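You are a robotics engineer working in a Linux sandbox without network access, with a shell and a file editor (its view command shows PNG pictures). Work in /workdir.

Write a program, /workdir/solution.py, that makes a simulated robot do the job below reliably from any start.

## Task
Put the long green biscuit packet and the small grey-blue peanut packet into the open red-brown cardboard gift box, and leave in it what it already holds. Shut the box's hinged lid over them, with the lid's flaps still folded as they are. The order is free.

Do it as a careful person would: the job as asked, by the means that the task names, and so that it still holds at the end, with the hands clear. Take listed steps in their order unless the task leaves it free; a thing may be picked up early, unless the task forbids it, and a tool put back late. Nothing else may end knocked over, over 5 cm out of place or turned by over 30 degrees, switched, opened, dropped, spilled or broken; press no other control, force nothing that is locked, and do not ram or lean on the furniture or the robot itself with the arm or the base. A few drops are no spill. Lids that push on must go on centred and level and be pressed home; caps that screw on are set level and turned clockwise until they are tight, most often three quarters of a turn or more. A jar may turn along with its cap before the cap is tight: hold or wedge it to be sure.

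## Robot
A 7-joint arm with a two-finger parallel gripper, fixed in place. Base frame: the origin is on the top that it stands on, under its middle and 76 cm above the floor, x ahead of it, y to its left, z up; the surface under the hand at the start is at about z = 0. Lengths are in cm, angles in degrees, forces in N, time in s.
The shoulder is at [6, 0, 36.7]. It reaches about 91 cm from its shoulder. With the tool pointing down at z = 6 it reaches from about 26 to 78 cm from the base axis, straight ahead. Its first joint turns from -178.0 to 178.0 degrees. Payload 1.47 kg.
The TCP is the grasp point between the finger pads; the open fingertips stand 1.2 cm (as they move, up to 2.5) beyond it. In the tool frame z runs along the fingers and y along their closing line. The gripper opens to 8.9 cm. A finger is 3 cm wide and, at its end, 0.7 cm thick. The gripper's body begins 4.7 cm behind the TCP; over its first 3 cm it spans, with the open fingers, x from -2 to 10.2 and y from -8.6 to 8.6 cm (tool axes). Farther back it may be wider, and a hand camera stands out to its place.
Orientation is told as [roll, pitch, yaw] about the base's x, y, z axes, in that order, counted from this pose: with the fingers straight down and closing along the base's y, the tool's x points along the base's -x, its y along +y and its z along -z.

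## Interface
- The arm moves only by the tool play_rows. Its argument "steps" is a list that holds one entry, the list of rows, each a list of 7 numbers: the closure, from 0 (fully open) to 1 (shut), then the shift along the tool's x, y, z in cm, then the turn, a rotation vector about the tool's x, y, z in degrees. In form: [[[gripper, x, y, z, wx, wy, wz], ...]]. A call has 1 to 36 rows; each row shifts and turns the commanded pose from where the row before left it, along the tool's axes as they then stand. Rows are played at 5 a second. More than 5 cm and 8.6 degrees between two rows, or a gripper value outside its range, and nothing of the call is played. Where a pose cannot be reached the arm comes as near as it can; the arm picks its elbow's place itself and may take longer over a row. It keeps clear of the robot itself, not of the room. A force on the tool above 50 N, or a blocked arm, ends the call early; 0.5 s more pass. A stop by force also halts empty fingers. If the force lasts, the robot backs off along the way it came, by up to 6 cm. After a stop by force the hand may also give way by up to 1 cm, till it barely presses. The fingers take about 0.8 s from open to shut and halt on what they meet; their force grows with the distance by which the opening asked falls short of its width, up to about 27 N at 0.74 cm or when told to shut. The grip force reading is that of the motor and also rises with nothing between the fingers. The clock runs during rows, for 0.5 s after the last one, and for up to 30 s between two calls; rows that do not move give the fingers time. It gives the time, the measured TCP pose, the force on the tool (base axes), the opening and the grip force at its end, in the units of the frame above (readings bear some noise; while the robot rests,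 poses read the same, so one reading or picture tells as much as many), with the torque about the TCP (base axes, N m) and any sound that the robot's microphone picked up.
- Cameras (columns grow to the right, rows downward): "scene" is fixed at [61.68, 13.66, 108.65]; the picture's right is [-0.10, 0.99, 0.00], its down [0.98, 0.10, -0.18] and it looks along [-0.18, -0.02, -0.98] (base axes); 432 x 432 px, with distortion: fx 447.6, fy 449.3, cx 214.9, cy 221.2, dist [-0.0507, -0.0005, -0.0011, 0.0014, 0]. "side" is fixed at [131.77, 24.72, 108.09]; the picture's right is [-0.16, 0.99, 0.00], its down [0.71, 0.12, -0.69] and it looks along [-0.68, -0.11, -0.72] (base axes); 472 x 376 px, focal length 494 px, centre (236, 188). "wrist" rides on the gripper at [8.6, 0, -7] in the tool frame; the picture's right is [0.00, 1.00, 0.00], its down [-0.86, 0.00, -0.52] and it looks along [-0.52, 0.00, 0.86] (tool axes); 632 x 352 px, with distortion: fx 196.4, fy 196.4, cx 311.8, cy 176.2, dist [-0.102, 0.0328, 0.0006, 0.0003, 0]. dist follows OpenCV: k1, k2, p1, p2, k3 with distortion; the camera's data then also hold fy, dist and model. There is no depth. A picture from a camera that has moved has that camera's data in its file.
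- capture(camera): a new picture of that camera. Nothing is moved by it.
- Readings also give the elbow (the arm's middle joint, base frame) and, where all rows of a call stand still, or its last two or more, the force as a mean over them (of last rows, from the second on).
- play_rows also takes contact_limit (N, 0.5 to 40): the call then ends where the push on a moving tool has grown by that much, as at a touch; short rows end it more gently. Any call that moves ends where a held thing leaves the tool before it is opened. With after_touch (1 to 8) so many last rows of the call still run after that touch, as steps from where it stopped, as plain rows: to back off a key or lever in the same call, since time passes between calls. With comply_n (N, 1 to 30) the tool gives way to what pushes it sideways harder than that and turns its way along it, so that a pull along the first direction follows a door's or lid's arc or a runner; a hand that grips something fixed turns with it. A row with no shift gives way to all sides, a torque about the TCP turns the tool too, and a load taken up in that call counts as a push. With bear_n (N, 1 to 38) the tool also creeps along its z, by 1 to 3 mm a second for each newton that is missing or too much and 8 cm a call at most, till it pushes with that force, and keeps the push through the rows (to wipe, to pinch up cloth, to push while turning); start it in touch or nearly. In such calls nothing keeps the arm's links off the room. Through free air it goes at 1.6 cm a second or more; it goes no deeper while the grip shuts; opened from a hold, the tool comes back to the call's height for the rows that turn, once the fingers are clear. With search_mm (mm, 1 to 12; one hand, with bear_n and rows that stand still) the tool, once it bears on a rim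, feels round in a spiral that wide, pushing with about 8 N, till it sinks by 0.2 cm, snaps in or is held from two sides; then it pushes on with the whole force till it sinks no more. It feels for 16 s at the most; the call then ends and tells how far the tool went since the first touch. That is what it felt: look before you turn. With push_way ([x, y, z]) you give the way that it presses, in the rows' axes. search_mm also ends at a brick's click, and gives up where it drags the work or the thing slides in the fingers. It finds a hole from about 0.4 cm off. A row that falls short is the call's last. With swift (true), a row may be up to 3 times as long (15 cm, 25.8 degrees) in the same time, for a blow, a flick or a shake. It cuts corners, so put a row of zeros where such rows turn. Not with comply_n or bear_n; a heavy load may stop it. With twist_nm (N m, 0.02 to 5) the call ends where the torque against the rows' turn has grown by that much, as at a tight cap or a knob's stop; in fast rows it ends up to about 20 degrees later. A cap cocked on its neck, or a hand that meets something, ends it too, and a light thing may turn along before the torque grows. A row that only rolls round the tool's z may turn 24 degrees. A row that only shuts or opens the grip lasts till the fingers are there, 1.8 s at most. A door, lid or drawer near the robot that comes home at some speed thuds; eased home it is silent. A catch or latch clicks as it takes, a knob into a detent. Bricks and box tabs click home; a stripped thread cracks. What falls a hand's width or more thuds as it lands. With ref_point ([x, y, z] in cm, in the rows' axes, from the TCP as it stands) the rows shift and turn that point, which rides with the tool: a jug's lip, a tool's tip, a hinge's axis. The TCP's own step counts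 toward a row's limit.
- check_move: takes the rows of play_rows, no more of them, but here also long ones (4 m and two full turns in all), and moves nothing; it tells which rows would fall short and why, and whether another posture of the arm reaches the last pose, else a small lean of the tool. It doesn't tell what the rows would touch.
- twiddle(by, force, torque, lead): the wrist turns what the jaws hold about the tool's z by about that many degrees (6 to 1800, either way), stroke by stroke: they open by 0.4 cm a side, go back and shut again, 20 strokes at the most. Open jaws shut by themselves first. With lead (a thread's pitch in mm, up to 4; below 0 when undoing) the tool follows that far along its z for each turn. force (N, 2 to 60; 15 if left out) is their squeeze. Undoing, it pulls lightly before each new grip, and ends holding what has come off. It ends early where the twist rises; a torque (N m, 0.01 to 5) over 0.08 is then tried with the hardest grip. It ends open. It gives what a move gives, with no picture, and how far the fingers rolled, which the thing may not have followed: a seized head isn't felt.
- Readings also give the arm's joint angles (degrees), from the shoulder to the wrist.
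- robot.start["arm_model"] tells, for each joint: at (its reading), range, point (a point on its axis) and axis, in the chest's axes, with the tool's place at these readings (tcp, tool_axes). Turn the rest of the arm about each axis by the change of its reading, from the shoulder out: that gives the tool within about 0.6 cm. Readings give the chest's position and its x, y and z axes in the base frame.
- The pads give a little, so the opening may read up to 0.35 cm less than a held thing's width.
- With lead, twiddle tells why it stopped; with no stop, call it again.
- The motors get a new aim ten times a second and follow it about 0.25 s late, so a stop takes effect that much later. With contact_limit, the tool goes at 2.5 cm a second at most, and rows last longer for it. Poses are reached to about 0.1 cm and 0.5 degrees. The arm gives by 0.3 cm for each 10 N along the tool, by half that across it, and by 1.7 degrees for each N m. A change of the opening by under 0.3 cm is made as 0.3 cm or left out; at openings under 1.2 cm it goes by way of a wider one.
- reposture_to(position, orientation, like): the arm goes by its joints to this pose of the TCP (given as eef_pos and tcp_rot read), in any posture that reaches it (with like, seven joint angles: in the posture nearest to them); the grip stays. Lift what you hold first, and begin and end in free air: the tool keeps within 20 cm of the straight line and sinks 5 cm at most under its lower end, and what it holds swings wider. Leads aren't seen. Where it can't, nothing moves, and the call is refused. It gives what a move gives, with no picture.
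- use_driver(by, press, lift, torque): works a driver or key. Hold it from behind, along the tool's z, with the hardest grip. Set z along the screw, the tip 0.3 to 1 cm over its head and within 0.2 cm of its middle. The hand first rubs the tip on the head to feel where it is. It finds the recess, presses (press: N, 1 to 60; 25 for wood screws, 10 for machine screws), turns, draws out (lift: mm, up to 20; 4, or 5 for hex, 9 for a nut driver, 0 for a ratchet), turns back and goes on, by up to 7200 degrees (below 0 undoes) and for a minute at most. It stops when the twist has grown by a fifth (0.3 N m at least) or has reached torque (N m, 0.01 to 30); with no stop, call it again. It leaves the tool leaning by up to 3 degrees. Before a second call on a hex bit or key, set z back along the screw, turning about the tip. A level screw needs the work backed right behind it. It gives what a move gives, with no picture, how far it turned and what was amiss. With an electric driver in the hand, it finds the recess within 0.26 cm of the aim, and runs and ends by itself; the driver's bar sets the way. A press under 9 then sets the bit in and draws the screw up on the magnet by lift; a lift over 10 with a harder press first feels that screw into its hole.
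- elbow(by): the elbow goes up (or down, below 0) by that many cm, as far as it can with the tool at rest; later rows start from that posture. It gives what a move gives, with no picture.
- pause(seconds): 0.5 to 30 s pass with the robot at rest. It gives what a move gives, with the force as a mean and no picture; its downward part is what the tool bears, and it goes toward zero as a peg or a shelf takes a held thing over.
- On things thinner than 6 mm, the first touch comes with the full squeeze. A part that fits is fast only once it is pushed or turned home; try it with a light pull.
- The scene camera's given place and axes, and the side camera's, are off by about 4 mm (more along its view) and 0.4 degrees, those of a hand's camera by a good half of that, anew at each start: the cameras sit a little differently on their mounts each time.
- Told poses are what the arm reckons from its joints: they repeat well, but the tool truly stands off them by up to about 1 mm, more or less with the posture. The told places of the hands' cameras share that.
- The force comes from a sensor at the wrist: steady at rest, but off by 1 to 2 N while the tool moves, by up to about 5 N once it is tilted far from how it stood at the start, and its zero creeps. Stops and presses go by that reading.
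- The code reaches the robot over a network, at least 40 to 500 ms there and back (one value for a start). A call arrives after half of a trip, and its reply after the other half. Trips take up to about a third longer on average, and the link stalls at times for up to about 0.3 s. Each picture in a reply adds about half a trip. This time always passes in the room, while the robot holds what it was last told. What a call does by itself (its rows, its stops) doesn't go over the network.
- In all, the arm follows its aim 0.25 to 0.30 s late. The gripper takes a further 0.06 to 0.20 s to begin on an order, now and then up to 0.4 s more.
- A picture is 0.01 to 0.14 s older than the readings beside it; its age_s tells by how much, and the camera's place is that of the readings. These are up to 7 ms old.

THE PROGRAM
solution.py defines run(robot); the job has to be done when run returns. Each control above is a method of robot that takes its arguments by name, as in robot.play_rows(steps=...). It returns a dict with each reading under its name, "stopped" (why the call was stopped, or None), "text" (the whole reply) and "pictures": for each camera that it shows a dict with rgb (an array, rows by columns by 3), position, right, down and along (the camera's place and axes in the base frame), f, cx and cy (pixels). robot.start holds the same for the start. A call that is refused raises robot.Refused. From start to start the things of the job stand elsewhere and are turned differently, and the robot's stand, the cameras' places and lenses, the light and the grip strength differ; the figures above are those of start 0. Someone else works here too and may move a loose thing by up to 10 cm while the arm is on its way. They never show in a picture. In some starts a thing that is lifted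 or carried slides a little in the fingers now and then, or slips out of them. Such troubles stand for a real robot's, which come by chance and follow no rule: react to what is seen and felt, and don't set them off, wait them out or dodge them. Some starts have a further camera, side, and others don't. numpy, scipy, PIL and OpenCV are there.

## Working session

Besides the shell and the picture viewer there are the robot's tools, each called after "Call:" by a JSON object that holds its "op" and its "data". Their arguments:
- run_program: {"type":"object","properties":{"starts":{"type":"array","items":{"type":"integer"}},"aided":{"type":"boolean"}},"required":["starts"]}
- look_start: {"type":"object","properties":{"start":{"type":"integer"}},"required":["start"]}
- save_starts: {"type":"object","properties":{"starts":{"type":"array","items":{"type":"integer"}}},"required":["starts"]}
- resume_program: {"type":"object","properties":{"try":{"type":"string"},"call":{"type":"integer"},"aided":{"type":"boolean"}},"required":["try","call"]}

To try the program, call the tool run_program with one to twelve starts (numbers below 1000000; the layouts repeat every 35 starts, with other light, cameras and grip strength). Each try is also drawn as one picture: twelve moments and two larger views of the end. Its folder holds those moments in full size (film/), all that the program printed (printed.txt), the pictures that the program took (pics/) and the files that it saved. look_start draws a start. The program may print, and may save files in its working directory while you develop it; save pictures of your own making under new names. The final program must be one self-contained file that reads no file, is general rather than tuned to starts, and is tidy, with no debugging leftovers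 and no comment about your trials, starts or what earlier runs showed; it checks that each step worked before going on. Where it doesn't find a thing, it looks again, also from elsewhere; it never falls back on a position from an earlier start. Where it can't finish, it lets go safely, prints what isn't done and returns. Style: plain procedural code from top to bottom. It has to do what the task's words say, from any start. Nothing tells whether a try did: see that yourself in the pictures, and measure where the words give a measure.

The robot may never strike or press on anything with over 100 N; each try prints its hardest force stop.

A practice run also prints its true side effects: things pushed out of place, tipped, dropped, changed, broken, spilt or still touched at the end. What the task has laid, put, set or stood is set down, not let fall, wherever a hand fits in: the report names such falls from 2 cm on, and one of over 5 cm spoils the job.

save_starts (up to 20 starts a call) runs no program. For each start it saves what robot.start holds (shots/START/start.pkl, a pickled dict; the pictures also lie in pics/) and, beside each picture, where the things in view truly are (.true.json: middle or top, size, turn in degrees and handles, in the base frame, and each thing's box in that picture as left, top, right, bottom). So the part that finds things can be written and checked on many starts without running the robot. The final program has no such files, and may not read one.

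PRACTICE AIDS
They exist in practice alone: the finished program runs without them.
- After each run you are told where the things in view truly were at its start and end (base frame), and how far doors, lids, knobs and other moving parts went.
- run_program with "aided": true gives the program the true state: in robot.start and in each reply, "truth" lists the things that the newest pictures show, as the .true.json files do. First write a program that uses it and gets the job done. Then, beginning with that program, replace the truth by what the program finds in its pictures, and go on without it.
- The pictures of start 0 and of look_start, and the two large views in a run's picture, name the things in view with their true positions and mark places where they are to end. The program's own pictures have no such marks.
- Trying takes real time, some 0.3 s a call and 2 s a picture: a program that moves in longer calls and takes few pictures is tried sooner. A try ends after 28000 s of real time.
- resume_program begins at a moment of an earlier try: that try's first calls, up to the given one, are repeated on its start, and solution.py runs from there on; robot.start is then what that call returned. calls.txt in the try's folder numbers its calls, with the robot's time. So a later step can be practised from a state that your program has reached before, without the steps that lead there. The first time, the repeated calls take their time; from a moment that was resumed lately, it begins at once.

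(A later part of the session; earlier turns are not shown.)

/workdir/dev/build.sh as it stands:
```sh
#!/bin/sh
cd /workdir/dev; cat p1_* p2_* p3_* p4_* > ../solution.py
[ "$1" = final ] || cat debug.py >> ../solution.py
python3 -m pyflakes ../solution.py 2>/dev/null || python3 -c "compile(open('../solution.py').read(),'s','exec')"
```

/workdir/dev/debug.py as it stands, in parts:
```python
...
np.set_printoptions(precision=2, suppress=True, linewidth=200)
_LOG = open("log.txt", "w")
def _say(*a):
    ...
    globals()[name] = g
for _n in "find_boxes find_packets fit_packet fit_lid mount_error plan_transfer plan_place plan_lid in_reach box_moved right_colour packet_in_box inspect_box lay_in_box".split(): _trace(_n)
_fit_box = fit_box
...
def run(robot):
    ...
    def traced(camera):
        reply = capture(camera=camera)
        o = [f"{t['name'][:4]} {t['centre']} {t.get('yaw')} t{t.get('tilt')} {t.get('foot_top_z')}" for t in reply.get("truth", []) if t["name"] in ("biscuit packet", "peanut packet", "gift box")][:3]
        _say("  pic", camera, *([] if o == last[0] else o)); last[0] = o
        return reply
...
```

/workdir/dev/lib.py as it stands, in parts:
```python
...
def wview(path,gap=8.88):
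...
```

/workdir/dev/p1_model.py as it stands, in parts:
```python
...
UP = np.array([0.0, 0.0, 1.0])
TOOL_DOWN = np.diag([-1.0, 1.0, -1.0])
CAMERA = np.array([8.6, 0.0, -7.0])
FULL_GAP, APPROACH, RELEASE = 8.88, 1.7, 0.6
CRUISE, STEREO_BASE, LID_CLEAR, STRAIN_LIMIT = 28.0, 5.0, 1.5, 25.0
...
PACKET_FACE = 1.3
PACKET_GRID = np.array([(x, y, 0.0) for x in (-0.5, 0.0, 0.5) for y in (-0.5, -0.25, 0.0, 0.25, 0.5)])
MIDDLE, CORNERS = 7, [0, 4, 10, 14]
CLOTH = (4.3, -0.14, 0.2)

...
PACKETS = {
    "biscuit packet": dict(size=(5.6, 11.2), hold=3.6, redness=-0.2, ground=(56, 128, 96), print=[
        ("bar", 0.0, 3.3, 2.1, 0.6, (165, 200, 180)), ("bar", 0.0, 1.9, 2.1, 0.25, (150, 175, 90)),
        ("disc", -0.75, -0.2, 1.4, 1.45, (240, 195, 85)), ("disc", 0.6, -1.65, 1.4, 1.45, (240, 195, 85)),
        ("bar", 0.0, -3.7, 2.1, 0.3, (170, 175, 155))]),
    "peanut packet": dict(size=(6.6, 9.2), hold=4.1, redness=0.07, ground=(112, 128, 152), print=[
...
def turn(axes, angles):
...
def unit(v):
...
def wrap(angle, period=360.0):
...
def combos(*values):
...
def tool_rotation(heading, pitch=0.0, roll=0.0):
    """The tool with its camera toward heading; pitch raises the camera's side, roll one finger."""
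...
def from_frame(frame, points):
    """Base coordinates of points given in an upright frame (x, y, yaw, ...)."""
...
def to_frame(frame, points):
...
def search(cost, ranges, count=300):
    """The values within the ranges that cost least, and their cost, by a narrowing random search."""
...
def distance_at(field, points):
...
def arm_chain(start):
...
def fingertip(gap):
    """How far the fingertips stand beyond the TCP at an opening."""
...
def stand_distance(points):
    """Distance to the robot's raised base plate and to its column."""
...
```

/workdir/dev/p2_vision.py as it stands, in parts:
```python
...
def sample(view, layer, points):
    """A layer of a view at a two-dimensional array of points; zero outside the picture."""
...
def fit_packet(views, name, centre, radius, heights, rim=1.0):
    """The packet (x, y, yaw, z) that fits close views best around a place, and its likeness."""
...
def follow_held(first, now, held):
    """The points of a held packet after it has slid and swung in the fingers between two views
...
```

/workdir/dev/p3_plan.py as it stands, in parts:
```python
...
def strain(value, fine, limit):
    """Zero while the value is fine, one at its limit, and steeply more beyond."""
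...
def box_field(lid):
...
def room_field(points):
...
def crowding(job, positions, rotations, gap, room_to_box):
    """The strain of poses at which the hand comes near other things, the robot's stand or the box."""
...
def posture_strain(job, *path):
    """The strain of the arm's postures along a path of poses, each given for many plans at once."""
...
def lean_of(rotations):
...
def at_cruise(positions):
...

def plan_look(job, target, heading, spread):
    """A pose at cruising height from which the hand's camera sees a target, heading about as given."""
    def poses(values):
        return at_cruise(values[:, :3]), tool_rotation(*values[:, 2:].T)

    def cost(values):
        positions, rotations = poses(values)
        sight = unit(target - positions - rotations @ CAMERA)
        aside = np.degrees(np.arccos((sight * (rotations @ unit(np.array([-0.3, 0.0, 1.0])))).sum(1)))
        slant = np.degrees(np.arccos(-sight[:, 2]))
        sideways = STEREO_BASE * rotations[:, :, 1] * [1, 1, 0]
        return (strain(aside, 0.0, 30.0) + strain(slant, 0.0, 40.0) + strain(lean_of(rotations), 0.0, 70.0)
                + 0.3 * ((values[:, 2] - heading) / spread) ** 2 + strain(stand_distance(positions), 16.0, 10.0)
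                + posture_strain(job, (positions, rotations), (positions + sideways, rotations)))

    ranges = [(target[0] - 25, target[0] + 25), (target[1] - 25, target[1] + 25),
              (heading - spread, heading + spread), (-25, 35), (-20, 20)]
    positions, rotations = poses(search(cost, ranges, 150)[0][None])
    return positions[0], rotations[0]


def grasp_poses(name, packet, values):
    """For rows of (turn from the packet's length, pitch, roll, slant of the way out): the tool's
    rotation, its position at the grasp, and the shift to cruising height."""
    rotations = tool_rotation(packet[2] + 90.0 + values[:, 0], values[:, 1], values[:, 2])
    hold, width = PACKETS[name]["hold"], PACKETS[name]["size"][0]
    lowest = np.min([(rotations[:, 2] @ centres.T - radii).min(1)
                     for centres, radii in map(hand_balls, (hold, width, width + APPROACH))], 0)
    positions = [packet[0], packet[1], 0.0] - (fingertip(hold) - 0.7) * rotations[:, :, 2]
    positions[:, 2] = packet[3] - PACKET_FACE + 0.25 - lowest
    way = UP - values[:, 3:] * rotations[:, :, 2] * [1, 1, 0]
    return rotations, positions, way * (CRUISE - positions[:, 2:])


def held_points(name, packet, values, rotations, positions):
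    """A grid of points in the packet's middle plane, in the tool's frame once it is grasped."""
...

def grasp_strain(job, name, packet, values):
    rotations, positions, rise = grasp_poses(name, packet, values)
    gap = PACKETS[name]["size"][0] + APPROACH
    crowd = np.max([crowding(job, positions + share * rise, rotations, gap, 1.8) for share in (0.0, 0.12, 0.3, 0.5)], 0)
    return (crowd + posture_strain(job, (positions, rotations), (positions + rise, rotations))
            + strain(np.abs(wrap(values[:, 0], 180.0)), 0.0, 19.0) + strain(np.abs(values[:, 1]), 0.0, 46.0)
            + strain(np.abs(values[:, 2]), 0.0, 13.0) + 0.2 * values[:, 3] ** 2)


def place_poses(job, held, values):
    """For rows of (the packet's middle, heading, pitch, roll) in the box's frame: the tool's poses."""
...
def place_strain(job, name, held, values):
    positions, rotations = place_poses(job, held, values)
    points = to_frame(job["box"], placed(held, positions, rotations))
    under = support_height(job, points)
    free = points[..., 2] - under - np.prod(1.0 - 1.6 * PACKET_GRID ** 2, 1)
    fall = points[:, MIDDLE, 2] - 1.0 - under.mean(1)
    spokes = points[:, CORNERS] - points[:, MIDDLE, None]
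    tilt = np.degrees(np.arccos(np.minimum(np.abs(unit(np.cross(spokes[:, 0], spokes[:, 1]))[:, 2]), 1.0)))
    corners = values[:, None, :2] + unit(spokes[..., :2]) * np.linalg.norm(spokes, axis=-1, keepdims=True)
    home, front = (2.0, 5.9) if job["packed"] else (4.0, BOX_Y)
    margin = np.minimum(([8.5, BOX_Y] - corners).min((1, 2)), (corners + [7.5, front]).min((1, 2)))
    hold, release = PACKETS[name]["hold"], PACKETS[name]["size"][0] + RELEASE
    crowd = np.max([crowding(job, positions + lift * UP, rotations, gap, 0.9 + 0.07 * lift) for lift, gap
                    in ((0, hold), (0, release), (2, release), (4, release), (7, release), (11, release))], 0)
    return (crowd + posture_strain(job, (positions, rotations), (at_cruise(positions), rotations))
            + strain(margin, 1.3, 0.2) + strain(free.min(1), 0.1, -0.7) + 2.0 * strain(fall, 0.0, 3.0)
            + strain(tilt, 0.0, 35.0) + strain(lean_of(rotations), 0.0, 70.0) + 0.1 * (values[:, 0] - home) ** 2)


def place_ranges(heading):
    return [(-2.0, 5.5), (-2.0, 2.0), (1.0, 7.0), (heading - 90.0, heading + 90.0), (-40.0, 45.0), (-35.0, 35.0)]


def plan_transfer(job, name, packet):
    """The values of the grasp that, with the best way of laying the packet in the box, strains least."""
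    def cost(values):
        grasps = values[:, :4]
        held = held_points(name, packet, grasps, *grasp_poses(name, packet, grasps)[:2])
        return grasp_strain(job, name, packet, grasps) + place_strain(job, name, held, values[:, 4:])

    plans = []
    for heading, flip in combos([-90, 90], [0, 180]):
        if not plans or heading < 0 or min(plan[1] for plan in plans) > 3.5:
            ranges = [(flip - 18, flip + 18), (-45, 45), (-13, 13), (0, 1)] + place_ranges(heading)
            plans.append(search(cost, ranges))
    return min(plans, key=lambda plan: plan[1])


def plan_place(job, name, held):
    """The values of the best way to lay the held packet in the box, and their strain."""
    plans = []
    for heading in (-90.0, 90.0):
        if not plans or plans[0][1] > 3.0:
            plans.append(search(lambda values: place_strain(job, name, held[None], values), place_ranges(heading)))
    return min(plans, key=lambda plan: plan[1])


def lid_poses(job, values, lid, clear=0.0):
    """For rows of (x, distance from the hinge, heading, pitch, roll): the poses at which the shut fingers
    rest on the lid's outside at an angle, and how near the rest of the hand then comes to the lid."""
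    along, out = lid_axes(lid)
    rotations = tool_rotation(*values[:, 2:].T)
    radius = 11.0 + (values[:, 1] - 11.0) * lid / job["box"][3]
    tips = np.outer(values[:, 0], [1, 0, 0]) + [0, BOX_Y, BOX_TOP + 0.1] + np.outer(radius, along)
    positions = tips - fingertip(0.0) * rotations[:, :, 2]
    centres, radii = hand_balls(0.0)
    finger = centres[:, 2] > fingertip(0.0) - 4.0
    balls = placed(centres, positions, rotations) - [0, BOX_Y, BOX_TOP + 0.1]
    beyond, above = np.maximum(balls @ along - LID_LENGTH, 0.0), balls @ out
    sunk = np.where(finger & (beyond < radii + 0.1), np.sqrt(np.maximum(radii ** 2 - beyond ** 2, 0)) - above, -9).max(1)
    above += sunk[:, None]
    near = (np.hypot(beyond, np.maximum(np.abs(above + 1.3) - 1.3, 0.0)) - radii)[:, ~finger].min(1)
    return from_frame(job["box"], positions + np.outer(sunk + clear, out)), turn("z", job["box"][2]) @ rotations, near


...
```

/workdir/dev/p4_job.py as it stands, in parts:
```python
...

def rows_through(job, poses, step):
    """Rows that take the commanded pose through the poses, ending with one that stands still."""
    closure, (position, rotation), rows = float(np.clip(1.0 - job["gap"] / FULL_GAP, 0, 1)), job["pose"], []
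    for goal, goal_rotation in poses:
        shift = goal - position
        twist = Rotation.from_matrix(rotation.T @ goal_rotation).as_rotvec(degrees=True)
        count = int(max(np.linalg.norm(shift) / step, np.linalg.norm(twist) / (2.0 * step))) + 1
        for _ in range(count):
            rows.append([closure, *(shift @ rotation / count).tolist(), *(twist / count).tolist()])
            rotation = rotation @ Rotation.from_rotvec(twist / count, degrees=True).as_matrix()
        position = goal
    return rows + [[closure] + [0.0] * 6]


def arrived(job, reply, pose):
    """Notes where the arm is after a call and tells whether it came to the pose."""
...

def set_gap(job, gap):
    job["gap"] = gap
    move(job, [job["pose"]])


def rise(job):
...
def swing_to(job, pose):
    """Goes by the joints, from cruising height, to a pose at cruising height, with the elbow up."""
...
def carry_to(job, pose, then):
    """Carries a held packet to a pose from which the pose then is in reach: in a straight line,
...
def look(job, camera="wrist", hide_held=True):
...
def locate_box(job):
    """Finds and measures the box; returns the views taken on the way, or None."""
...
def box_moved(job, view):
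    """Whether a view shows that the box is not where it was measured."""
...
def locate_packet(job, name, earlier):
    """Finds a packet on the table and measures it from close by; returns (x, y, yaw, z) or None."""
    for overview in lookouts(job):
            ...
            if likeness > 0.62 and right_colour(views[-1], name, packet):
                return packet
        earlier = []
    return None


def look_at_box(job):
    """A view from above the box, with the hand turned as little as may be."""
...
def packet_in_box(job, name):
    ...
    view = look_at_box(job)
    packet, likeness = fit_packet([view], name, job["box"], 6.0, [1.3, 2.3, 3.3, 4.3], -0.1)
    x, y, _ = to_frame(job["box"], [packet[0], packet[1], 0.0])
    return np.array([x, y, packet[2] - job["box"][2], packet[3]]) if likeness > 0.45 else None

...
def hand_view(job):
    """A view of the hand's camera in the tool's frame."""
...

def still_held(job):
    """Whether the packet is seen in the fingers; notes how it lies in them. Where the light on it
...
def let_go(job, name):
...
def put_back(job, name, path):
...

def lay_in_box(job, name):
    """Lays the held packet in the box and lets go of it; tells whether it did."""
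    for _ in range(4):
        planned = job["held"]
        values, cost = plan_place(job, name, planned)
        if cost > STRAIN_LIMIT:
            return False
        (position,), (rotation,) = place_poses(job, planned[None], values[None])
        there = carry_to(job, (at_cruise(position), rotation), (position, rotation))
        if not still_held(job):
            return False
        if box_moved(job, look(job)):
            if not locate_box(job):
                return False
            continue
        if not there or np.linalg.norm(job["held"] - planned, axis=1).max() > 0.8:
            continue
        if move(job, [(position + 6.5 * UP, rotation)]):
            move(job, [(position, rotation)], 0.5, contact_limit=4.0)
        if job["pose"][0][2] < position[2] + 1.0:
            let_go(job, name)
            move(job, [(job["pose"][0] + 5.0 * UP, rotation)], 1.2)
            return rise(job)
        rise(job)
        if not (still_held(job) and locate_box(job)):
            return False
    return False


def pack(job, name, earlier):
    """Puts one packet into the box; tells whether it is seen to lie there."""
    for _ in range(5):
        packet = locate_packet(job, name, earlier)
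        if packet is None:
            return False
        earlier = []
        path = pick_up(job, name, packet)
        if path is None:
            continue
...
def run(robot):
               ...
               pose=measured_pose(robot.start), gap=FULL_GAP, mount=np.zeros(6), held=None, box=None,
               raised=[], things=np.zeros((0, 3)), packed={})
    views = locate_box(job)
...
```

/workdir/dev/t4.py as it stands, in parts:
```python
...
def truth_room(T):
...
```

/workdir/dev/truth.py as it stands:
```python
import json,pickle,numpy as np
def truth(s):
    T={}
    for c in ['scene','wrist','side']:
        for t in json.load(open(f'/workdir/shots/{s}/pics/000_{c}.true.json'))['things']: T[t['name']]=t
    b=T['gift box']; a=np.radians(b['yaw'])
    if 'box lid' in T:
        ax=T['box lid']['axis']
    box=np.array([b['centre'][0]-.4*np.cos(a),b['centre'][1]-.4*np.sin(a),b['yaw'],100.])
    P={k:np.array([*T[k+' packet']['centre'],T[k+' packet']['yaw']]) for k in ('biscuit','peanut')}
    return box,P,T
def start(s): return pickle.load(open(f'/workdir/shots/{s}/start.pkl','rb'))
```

```bash
cd /workdir/dev; cp -r . /tmp/dev_bak_1 2>/dev/null; python3 - <<'E'
import re
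def sub(f,a,b):
    s=open(f).read(); assert s.count(a)==1,(f,a,s.count(a)); open(f,'w').write(s.replace(a,b))
def func(f,name,new):
    s=open(f).read(); m=re.search(r'^def '+name+r'\(.*?(?=^def |^# ----|\Z)',s,re.S|re.M); assert m,name
    open(f,'w').write(s[:m.start()]+(new.strip('\n')+'\n\n\n' if new else '')+s[m.end():])
open('ed.py','w').write('''import re
def sub(f,a,b):
    s=open(f).read(); assert s.count(a)==1,(f,a,s.count(a)); open(f,'w').write(s.replace(a,b))
def func(f,name,new):
    s=open(f).read(); m=re.search(r'^def '+name+r'\\(.*?(?=^def |^# ----|\\Z)',s,re.S|re.M); assert m,name
    t=s[:m.start()]+(new.strip('\\n')+'\\n\\n\\n' if new else '')+s[m.end():]
    open(f,'w').write(t.rstrip('\\n')+'\\n\\n' if f[1]!='4' else t.rstrip('\\n')+'\\n')
''')
E
python3 - <<'E'
import os; os.chdir('/workdir/dev')
from ed import *
P='p3_plan.py'
func(P,'plan_look','''
def plan_look(job, target, heading, spread):
    """A pose at cruising height from which the hand's camera sees a target, heading about as given.
    With a packet in the fingers, the target is kept to one side of it."""
    best_sight, best_slant = ([-0.3, 0.0, 1.0], 0.0) if job["held"] is None else ([-0.3, 0.75, 1.0], 30.0)

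    def poses(values):
        return at_cruise(values[:, :3]), tool_rotation(*values[:, 2:].T)

    def cost(values):
        positions, rotations = poses(values)
        sight = unit(target - positions - rotations @ CAMERA)
        seen = (sight[:, None] @ rotations)[:, 0]
        aside = np.degrees(np.arccos(np.c_[seen[:, 0], np.abs(seen[:, 1]), seen[:, 2]] @ unit(np.array(best_sight))))
        slant = np.degrees(np.arccos(-sight[:, 2]))
        sideways = STEREO_BASE * rotations[:, :, 1] * [1, 1, 0]
        return (strain(aside, 0.0, 30.0) + strain(slant, best_slant, best_slant + 40.0)
                + strain(lean_of(rotations), 0.0, 70.0) + 0.3 * ((values[:, 2] - heading) / spread) ** 2
                + strain(stand_distance(positions), 16.0, 10.0)
                + posture_strain(job, (positions, rotations), (positions + sideways, rotations)))

    ranges = [(target[0] - 28, target[0] + 28), (target[1] - 28, target[1] + 28),
              (heading - spread, heading + spread), (-25, 35), (-20, 20)]
    positions, rotations = poses(search(cost, ranges, 150)[0][None])
    return positions[0], rotations[0]
''')
func(P,'grasp_poses','''
def astride(packet, rotations, gap):
    """The tool's positions with the fingers at an opening astride a packet, their tips just clear of what it lies on."""
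    positions = [packet[0], packet[1], 0.0] - (fingertip(gap) - 0.7) * rotations[:, :, 2]
    positions[:, 2] = packet[3] - PACKET_FACE + 0.2 + np.abs(rotations[:, 2]) @ [1.5, gap / 2 + 0.7, fingertip(gap)]
    return positions


def grasp_poses(name, packet, values):
    """For rows of (turn from the packet's length, pitch, roll, slant of the way out): the tool's
    rotation, its position once it holds the packet, and the shift to cruising height."""
    rotations = tool_rotation(packet[2] + 90.0 + values[:, 0], values[:, 1], values[:, 2])
    positions = astride(packet, rotations, PACKETS[name]["hold"])
    way = UP - values[:, 3:] * rotations[:, :, 2] * [1, 1, 0]
    return rotations, positions, way * (CRUISE - positions[:, 2:])
''')
func(P,'grasp_strain','''
def grasp_strain(job, name, packet, values):
    rotations, positions, way = grasp_poses(name, packet, values)
    gap = PACKETS[name]["size"][0] + APPROACH
    lowest = astride(packet, rotations, gap)
    crowd = np.max([crowding(job, lowest + share * way, rotations, gap, 1.8) for share in (0.0, 0.12, 0.3, 0.5)], 0)
    return (crowd + posture_strain(job, (lowest, rotations), (positions + way, rotations))
            + strain(np.abs(wrap(values[:, 0], 180.0)), 0.0, 19.0) + strain(values[:, 1], 0.0, 45.0)
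            + strain(values[:, 1], 0.0, -37.0) + strain(np.abs(values[:, 2]), 0.0, 9.5) + 0.2 * values[:, 3] ** 2)
''')
sub(P,"+ strain(tilt, 0.0, 35.0) + strain(lean_of(rotations), 0.0, 70.0) + 0.1 * (values[:, 0] - home) ** 2)",
"+ strain(tilt, 0.0, 35.0) + strain(lean_of(rotations), 0.0, 70.0)\n            + 0.1 * (values[:, 0] - home) ** 2 + 0.8 * under.mean(1))")
func(P,'place_ranges','''
def place_ranges(heading):
    return [(-2.0, 5.5), (-2.0, 2.0), (1.0, 7.0), (heading - 50.0, heading + 50.0), (-40.0, 45.0), (-35.0, 35.0)]


def least_strain(cost, choices, enough):
    """The best plan over several sets of ranges; the later ones are searched only while none is good enough."""
    plans = []
    for ranges in choices:
        if len(plans) < 2 or min(plan[1] for plan in plans) > enough:
            plans.append(search(cost, ranges))
    return min(plans, key=lambda plan: plan[1])
''')
func(P,'plan_transfer','''
def plan_transfer(job, name, packet):
    """The values of the grasp that, with the best way of laying the packet in the box, strains least."""
    def cost(values):
        grasps = values[:, :4]
        held = held_points(name, packet, grasps, *grasp_poses(name, packet, grasps)[:2])
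        return grasp_strain(job, name, packet, grasps) + place_strain(job, name, held, values[:, 4:])

    return least_strain(cost, [[(flip - 18, flip + 18), (-36, 40), (-9, 9), (0, 1)] + place_ranges(heading)
                               for heading, flip in combos(PLACE_HEADINGS, [0, 180])], 3.0)
''')
func(P,'plan_place','''
def plan_place(job, name, held):
    """The values of the best way to lay the held packet in the box, and their strain."""
    return least_strain(lambda values: place_strain(job, name, held[None], values), map(place_ranges, PLACE_HEADINGS), 0.0)
''')
sub('p1_model.py',"CLOTH = (4.3","PLACE_HEADINGS = (-90.0, 90.0, 0.0, 180.0)\nCLOTH = (4.3")

J='p4_job.py'
func(J,'rows_through','''
def rows_through(job, poses, step, gaps=None):
    """Rows that take the commanded pose through the poses, each at its opening, and one that stands still."""
    (position, rotation), rows = job["pose"], []
    for (goal, goal_rotation), gap in zip(poses, itertools.repeat(job["gap"]) if gaps is None else gaps):
        closure, shift = float(np.clip(1.0 - gap / FULL_GAP, 0, 1)), goal - position
        twist = Rotation.from_matrix(rotation.T @ goal_rotation).as_rotvec(degrees=True)
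        count = int(max(np.linalg.norm(shift) / step, np.linalg.norm(twist) / (2.0 * step))) + 1
        for _ in range(count):
            rows.append([closure, *(shift @ rotation / count).tolist(), *(twist / count).tolist()])
            rotation = rotation @ Rotation.from_rotvec(twist / count, degrees=True).as_matrix()
        position = goal
    return rows + [[closure] + [0.0] * 6]
''')
func(J,'move','''
def move(job, poses, step=4.0, gaps=None, **limits):
    """Takes the tool along straight lines through the poses; tells whether it got to the last."""
    rows = rows_through(job, poses, step, gaps)
    if gaps is not None:
        job["gap"] = gaps[-1]
    for first in range(0, len(rows), 36):
        reply = job["robot"].play_rows(steps=[rows[first:first + 36]], **limits)
        if reply["stopped"]:
            break
    return arrived(job, reply, poses[-1])
''')
func(J,'set_gap','''
def set_gap(job, gap):
    move(job, [job["pose"]], gaps=[gap])
''')
func(J,'still_held','''
def still_held(job, nudged):
    """Whether the packet is seen in the fingers; notes how it lies in them. Where it looks unlike
    the last time, the hand goes to the nudged pose: only a held thing then stays put in the picture."""
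    def shift(points):
        return np.linalg.norm(points[MIDDLE] - job["held"][MIDDLE])

    view = hand_view(job)
    held, match = follow_held(job["last view"], view, job["held"])
    job["last view"] = view
    if match > 0.7 and shift(held) < 0.6:
        job["held"] = held
        return True
    if match > 0.6:
        job["held"] = held
    pose = job["pose"]
    move(job, [nudged], 2.0)
    held, match = follow_held(view, hand_view(job), job["held"])
    move(job, [pose], 2.0)
    if match < 0.65 or shift(held) > 0.6:
        job["held"] = None
    return job["held"] is not None


def still_carried(job):
    """The same check at cruising height, where the hand has room to turn."""
    position, rotation = job["pose"]
    return still_held(job, (position, rotation @ turn("z", np.copysign(14.0, -job["reply"]["joint angles"][6]))))
''')
func(J,'pick_up','''
def close_on(job, name, packet, rotation):
    """Lowers the open fingers beside a packet and closes them with their tips skimming what it lies on."""
    gaps = np.linspace(PACKETS[name]["size"][0] + APPROACH, PACKETS[name]["hold"], 10)
    positions = [astride(packet, rotation[None], gap)[0] for gap in gaps]
    move(job, [(positions[0] + 2.5 * UP, rotation)], 1.5)
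    if not move(job, [(positions[0], rotation)], 0.35, contact_limit=3.0):
        short = job["pose"][0] - positions[0]
        if np.linalg.norm(short) > 0.8:
            return False
        positions = positions + (short[2] + 0.1) * UP
    return move(job, [(position, rotation) for position in positions], gaps=gaps)


def pick_up(job, name, packet):
    """Grasps a packet and lifts it to cruising height; returns the poses by which it came up, or None."""
    values, cost = plan_transfer(job, name, packet)
    if cost > STRAIN_LIMIT:
        return None
    values = values[None, :4]
    (rotation,), (position,), (way,) = grasp_poses(name, packet, values)
    path = [(position + share * way, rotation) for share in (0.0, 0.2, 1.0)]
    if not swing_to(job, path[2]):
        return None
    if box_moved(job, look(job)):
        locate_box(job)
        return None
    if not move(job, path[1:2], gaps=[PACKETS[name]["size"][0] + APPROACH]):
        return None
    seen, likeness = fit_packet([look(job)], name, packet, 3.0, [packet[3]])
    there = likeness > 0.5 and np.linalg.norm(seen[:2] - packet[:2]) < 1.0 and abs(wrap(seen[2] - packet[2])) < 9.0
    if there and close_on(job, name, packet, rotation):
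        job["last view"] = hand_view(job)
        job["held"] = held_points(name, packet, values, rotation[None], job["pose"][0][None])[0]
        if move(job, path[1:2], 1.5) and still_held(job, (position + 0.34 * way, rotation)):
            return path if move(job, path[2:]) else None
        put_back(job, name, path[:2])
    move(job, path[1:])
    return None
''')
func(J,'lay_in_box','''
def lay_in_box(job, name):
    """Lays the held packet in the box and lets go of it; tells whether it did."""
    for attempt in range(5):
        planned = job["held"]
        values, cost = plan_place(job, name, planned)
        if cost > STRAIN_LIMIT:
            return False
        (position,), (rotation,) = place_poses(job, planned[None], values[None])
        there = carry_to(job, (at_cruise(position), rotation), (position, rotation))
        if not still_carried(job):
            return False
        if attempt < 2 and box_moved(job, look(job)):
            if not locate_box(job):
                return False
            continue
        if not there or np.linalg.norm(job["held"] - planned, axis=1).max() > 0.8:
            continue
        if move(job, [(position + 6.5 * UP, rotation)]):
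            move(job, [(position, rotation)], 0.5, contact_limit=4.0)
        if job["pose"][0][2] < position[2] + 1.0:
            hand_view(job)
            let_go(job, name)
            move(job, [(job["pose"][0] + 5.0 * UP, rotation)], 1.2)
            return rise(job)
        rise(job)
        if not (still_carried(job) and locate_box(job)):
            return False
    return False
''')
sub(J,"[1.3, 2.3, 3.3, 4.3], -0.1)","[1.3, 2.3, 3.3, 4.3], -0.7)")
sub(J,"if likeness > 0.45 else None","if likeness > 0.47 else None")
E
sed -i 's/packed={})/packed={},held=None)/' t4.py; (python3 t4.py 0 2 3 7 17 19 20 21 > /tmp/a.txt &  python3 t4.py 23 24 26 28 29 1 4 9 > /tmp/b.txt; wait); cat /tmp/a.txt /tmp/b.txt | sed 's/  */ /g'
```

```text
0 bisc 1.0 g 0.2 [ 1.5 -12.3 -0.8 0.6] [ 3.6 -0. 2.5 -90.2 -6.5 0.4] tilt 6 2.5s
0 pean 1.6 g 0.0 [0.8 2.5 1.1 0.1] [ 2.2 0.5 3.1 -108.5 -1.5 6.6] tilt 7 2.7s
0 lid 0.0 [ 0.1 11. 91.5 0.7 -4.3] 0.9s
2 bisc 0.9 g 0.1 [177.5 -6.7 -1. 0.1] [ 3.6 -0.1 2.7 -89.4 -7.9 -0.4] tilt 1 2.4s
2 pean 1.6 g 0.2 [181.2 -12.8 -1.1 0.4] [ 3.3 0.8 3.1 -89.8 -12.1 -0.5] tilt 1 2.4s
2 lid 0.0 [ 0. 11. -89.3 -0.7 -0.6] 1.0s
3 bisc 2.8 g 0.7 [180.3 23.9 1.1 0.2] [ 1.9 -2. 3.3 0.1 30.5 1.8] tilt 7 10.3s
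3 pean 3.0 g 1.2 [172.5 -28.3 -3.9 0.1] [ 1.1 -1.2 3.4 175.7 -30.4 3.2] tilt 7 14.9s
3 lid 0.1 [ -1.3 11. -90.5 11.8 -15.4] 1.4s
7 bisc 2.1 g 1.2 [180.4 -31.8 2.9 0.4] [ 3.5 0. 2.6 -91.3 -20.3 -0.7] tilt 12 3.1s
7 pean 1.7 g 0.4 [180.8 -6.8 -0.5 0.4] [ 3.4 0.8 3.1 -90. -6.4 -1.2] tilt 1 2.4s
7 lid 0.0 [ -0. 11. -90.1 0. 0.1] 1.0s
17 bisc 2.9 g 2.3 [162.9 -19.6 -4.7 0.8] [ 3.7 0. 2.4 -90.8 -10.9 -1.6] tilt 9 2.7s
17 pean 1.8 g 0.4 [ 1.4 -15.7 1.9 0.4] [ 1.1 1. 3. -92.9 -16.2 5. ] tilt 3 2.6s
17 lid 0.0 [ 0. 11. 89.7 -0.1 0. ] 1.3s
19 bisc 0.8 g 0.1 [179.2 -7.9 0.7 0.4] [ 3.8 -0. 2.6 -90.5 -3.9 -0.9] tilt 4 2.6s
19 pean 3.5 g 2.0 [164.2 22.7 6.4 0.1] [ 1.7 0.2 3.2 156. 18.8 8.7] tilt 5 13.5s
19 lid 0.3 [-1.7 11.8 89.8 19.2 4.2] 1.6s
20 bisc 1.0 g 0.1 [181.1 -6.5 -1.8 0.4] [ 3.9 -0. 2.5 -90. -1.5 -2.2] tilt 5 2.5s
20 pean 14.2 g12.4 [162. 40. 9. 0.3] [ 1.3 0.7 3.1 98.9 34.5 9.5] tilt 5 12.5s
20 lid 0.0 [-0. 11. 90. -4.5 1.8] 0.9s
21 bisc 3.7 g 2.5 [189.1 40. 0.8 0. ] [ 3.5 -0. 2.9 88.6 38.1 6.2] tilt 5 17.8s
21 pean 1.7 g 0.3 [ 0.4 -15. 0.6 0.3] [ 3.4 0.5 3.1 -96. -14.3 0.7] tilt 1 2.7s
21 lid 0.0 [ 0. 11. 90.1 -0.2 -0. ] 1.3s
23 bisc 2.8 g 1.8 [13.5 33.3 -7. 0. ] [ 3.3 0. 2.7 96.3 28.3 -0.4] tilt 8 7.5s
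23 pean 1.8 g 0.4 [179.8 -18.9 -0.8 0.2] [ 3.2 0.8 3.1 -87.5 -21.4 -1.1] tilt 2 4.5s
23 lid 1.6 [ -5.8 13. -3. 4.7 -42.7] 3.2s
24 bisc 0.9 g 0.2 [ -3.7 -11.1 -0.6 0.6] [ 3.7 -0. 2.6 -89.2 -2.5 -1. ] tilt 9 4.5s
24 pean 3.1 g 1.7 [165.7 -17. -0.9 0.2] [ 1. 0.7 3.1 -86.1 -13.6 3.5] tilt 5 12.4s
24 lid 0.0 [ 0. 11. 90.3 0.1 -0. ] 1.0s
26 bisc 3.0 g 1.3 [179.9 35.4 -2.1 0.6] [ 2.2 0. 2.8 126.8 31.5 -1. ] tilt 4 8.4s
26 pean 2.4 g 0.5 [ -1.5 -24.6 -0.6 0.4] [ 2. 0.5 3.4 -62.7 -31. 4.8] tilt 8 3.0s
26 lid 0.2 [ 2. 11.2 114.7 11.6 -20.9] 1.4s
28 bisc 2.5 g 1.7 [-12.3 -28.5 -5.6 0.3] [ 3.7 0.1 2.4 -89.6 -15.4 -2.5] tilt 13 3.2s
28 pean 2.3 g 0.9 [ 4.8 -18.6 1. 0.6] [ 2.9 0.5 3.1 -78.5 -16. 1.6] tilt 3 2.8s
28 lid 0.1 [ -1.3 11.6 -92.5 -12.7 -3.2] 1.3s
29 bisc 0.9 g 0.1 [180. -9.9 -1.5 0.2] [ 3.7 0.1 2.7 -90.4 -11.6 -0.5] tilt 2 2.5s
29 pean 5.0 g 2.9 [183.8 23.9 -1.8 0.8] [ 1.8 -0.3 4.2 168.5 19.8 11. ] tilt 13 12.3s
29 lid 0.1 [ -0.6 11.4 -95.8 -10.2 -6.7] 1.5s
1 bisc 1.2 g 0.5 [184.8 -15.7 4.4 0.4] [ 3.6 0. 2.6 -89. -10.1 0.8] tilt 7 3.9s
1 pean 1.9 g 0.4 [ -1.2 -18.3 -0.5 0.1] [ 2.9 0.5 3.2 -78.7 -17. 0.6] tilt 2 3.6s
1 lid 0.0 [ 0. 11. -90. 0.2 0. ] 1.2s
4 bisc 1.3 g 0.0 [181.4 2.3 0.6 0.1] [ 2.7 -0.1 3. -89.7 -8.8 6.1] tilt 12 3.2s
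4 pean 1.6 g 0.3 [178.2 -13.6 0.2 0.3] [ 2.7 -0. 3. -91.3 -13.5 4.7] tilt 4 3.0s
4 lid 0.2 [ 3. 11.6 110. 19.5 -9.5] 1.6s
9 bisc 0.9 g 0.3 [178.5 -14.8 2. 0.4] [ 3.7 0.1 2.5 -89.9 -10.8 -0.6] tilt 5 3.2s
9 pean 2.2 g 0.7 [ -5.5 -21.1 -1.8 0.4] [ 3.3 0.9 3.1 -91.7 -19. -1.2] tilt 2 3.0s
9 lid 0.0 [ -0. 11. -89.6 -1. 0. ] 1.0s
```

```bash
cd /workdir/dev; python3 - <<'E'
from ed import *
P='p3_plan.py'
sub(P,"def lid_poses(",'''def plan_drag(job, name, packet, view):
    """The path on which the shut fingers, pressed on a packet, draw it to a freer place on the cloth; and its strain."""
    def path(values):
        rotations = tool_rotation(*values[:, 2:].T)
        first = astride(packet, rotations, 0.0) + 0.55 * UP
        last = first + values[:, :3] * [1, 1, 0]
        back = rotations[:, :, 2] / rotations[:, 2:, 2]
        return [(positions, rotations) for positions in (
            first + back * (CRUISE - first[:, 2:]), first + 8.0 * back, first + 3.0 * back, first, last,
            last + 4.0 * UP, last + 9.0 * UP, at_cruise(last))]

    def cost(values):
        poses = path(values)
        shift = (poses[4][0] - poses[3][0])[:, None]
        outline = from_frame(packet, PACKET_GRID * [*PACKETS[name]["size"], 0]) + shift
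        edge = (np.abs(to_frame(packet, outline)[..., :2]) - np.array(PACKETS[name]["size"]) / 2).max(-1)
        off_cloth = ((1.0 - sample(view, "cloth", outline + 0.3 * shift)) * (edge > 0.0)).mean(1)
        near = np.minimum(distance_at(job["card"], to_frame(job["box"], outline)), distance_at(job["room"], outline))
        return (np.max([crowding(job, *pose, 0.0, 1.8) for pose in poses[1:-1]], 0)
                + posture_strain(job, poses[3], poses[0], poses[4]) + strain(lean_of(poses[0][1]), 0.0, 45.0)
                + strain(off_cloth, 0.0, 0.1) + strain(near.min(1), 5.0, 1.0) + strain(near.mean(1), 13.0, 5.0)
                + strain(stand_distance(outline[:, MIDDLE]), 13.0, 5.0)
                + strain(np.linalg.norm(outline[:, MIDDLE, :2] - job["arm"]["point"][0, :2], axis=1), 70.0, 82.0)
                + strain(np.linalg.norm(values[:, :2], axis=1), 6.0, 14.0))

    values, least = search(cost, [(-10, 10), (-10, 10), (-180, 180), (-40, 40), (-30, 30)])
    return [(positions[0], rotations[0]) for positions, rotations in path(values[None])], least


def lid_poses(''')
J='p4_job.py'
sub(J,'''"""Finds a packet on the table and measures it from close by; returns (x, y, yaw, z) or None."""''','''"""Finds a packet and measures it from close by; returns (x, y, yaw, z) and the view of it, or None twice."""''')
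sub(J,'''                return packet
        earlier = []
    return None''','''                return packet, views[-1]
        earlier = []
    return None, None''')
sub(J,'''def pick_up(job, name, packet):
    """Grasps a packet and lifts it to cruising height; returns the poses by which it came up, or None."""
    values, cost = plan_transfer(job, name, packet)
    if cost > STRAIN_LIMIT:
        return None
    values = values[None, :4]
''','''def drag_clear(job, name, packet, view):
    """Draws a packet that is hard to grasp to a freer place; tells whether that was tried."""
    path, cost = plan_drag(job, name, packet, view)
    if cost > STRAIN_LIMIT or not swing_to(job, path[0]):
        return False
    if move(job, path[1:2], gaps=[0.0]) and lies_at(job, name, packet) and move(job, path[2:3], 1.5):
        if move(job, path[3:5], 0.5, contact_limit=6.0):
            return move(job, path[5:], 2.0)
    move(job, path[2::-1], 2.0)
    return True


def pick_up(job, name, packet, values):
    """Grasps a packet and lifts it to cruising height; returns the poses by which it came up, or None."""
''')
sub(J,'''    seen, likeness = fit_packet([look(job)], name, packet, 3.0, [packet[3]])
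    there = likeness > 0.5 and np.linalg.norm(seen[:2] - packet[:2]) < 1.0 and abs(wrap(seen[2] - packet[2])) < 9.0
    if there and close_on''','''    if lies_at(job, name, packet) and close_on''')
sub(J,"def look_at_box(",'''def lies_at(job, name, packet):
    """Whether the hand's camera shows a packet still where it was measured."""
    seen, likeness = fit_packet([look(job)], name, packet, 3.0, [packet[3]])
    return likeness > 0.45 and np.linalg.norm(seen[:2] - packet[:2]) < 1.0 and abs(wrap(seen[2] - packet[2])) < 9.0


def look_at_box(''')
sub(J,'''    for _ in range(5):
        packet = locate_packet(job, name, earlier)
        if packet is None:
            return False
        earlier = []
        path = pick_up(job, name, packet)
''','''    for attempt in range(6):
        packet, view = locate_packet(job, name, earlier)
        if packet is None:
            return False
        earlier = []
        values, cost = plan_transfer(job, name, packet)
        if cost > 7.0 + 4.0 * attempt and drag_clear(job, name, packet, view):
            continue
        if cost > STRAIN_LIMIT:
            return False
        path = pick_up(job, name, packet, values[None, :4])
''')
sub('debug.py','plan_transfer plan_place','plan_transfer plan_drag plan_place')
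sub('debug.py','''_say("  pic", camera, *([] if o == last[0] else o))''','''_say("  pic", camera, "#%s" % reply["text"].split(".png")[0][-12:], *([] if o == last[0] else o))''')
E
cat > t9.py <<'E'
from lib import *
exec(open('t4.py').read().split('card=box_field')[0].split('import time')[1])
box,P,T=truth(20); job=dict(arm=arm_chain(start(20)),box=box,card=box_field(100.),room=room_field(truth_room(T)),packed={},held=None)
v=wview('../runs/009_start20/pics/089_wrist.png',6.2); pk=np.array([11,-17.65,266,1.3])
path,c=plan_drag(job,'peanut packet',pk,v); print(c,[p[0] for p in path],Rotation.from_matrix(path[0][1]@TOOL_DOWN).as_euler('xyz',degrees=True))
pk[:2]+=(path[4][0]-path[3][0])[:2]; print(plan_transfer(job,'peanut packet',pk))
cv2.imwrite('/tmp/m.png',np.hstack([v['rgb'][...,::-1],np.dstack([v['cloth']*255]*3).astype('u1')]))
E
python3 t9.py; grep -c . ../runs/009_start20/printed.txt; cat ../runs/009_start20/pics/089_wrist.json | head -c 600
```

```text
1.0741380802877836 [array([ 14.23, -28.38,  28.  ]), array([ 12.19, -21.62,  11.64]), array([ 11.57, -19.55,   6.64]), array([ 11.2 , -18.31,   3.64]), array([ 13.35, -24.96,   3.64]), array([ 13.35, -24.96,   7.64]), array([ 13.35, -24.96,  12.64]), array([ 13.35, -24.96,  28.  ])] [ 13.45  19.27 -37.34]
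(array([ -2.19,  -6.2 ,  -1.85,   0.11,   3.72,  -0.42,   2.72, -90.12,  -1.18,  -4.58]), np.float64(1.3569619022156683))
2
{"position": [8.04, -33.32, 34.61], "right": [-0.8622, -0.4897, -0.1296], "down": [-0.4744, 0.6907, 0.5458], "along": [-0.1778, 0.5321, -0.8278], "f": 196.4, "cx": 311.8, "cy": 176.2, "fy": 196.4, "dist": [-0.102, 0.0328, 0.0006, 0.0003, 0], "model": "radial", "age_s": 0.021}
```

View /tmp/m.png

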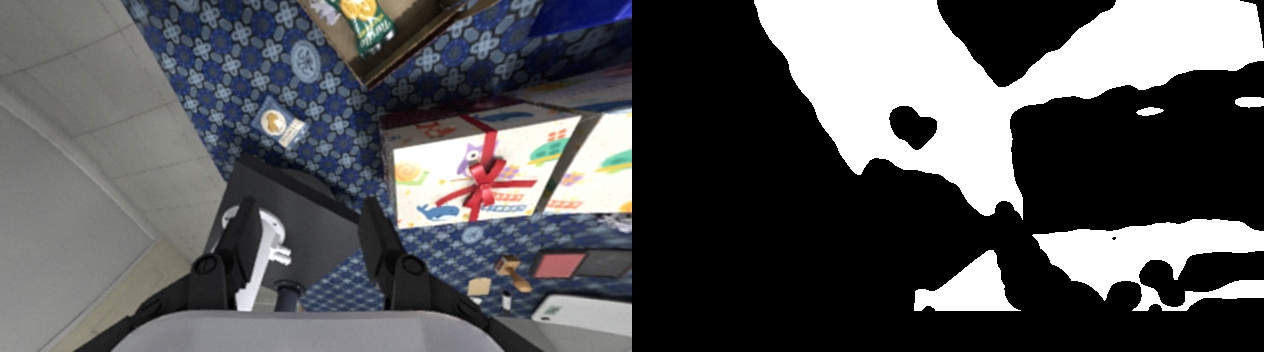

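```bash
cd /workdir/dev; python3 - <<'E'
from ed import *
sub('debug.py','''"#%s" % reply["text"].split(".png")[0][-12:]''','''"#%d" % next(_count)''')
sub('debug.py','_LOG = open','_count = itertools.count()\n_LOG = open')
E
cat > lg.sh <<'E'
#!/bin/sh
# brief log of a try
awk '/ at \[/ && !/FAILED/ {t=$1; next} /^  pic/ {p=$3; next} {print t, p, $0}' /workdir/runs/$1/log.txt | sed 's/ packet//g; s/  */ /g; s/\[ /[/g; s/ \]/]/g; s/ \[[0-9.]*\]$//' | cut -c1-${2:-150}
E
cat > pics.py <<'E'
import sys,glob
# pics.py run crop(0/1) n... : files of the captures with these numbers (#n in the log)
F=[f for f in sorted(glob.glob(f'/workdir/runs/{sys.argv[1]}/pics/*.png')) if '/000_' not in f]
for n in sys.argv[3:]: print(F[int(n)]+('@170,20,460,320' if sys.argv[2]=='1' else ''),end=' ')
E
./build.sh
```

```text
(no output)
```

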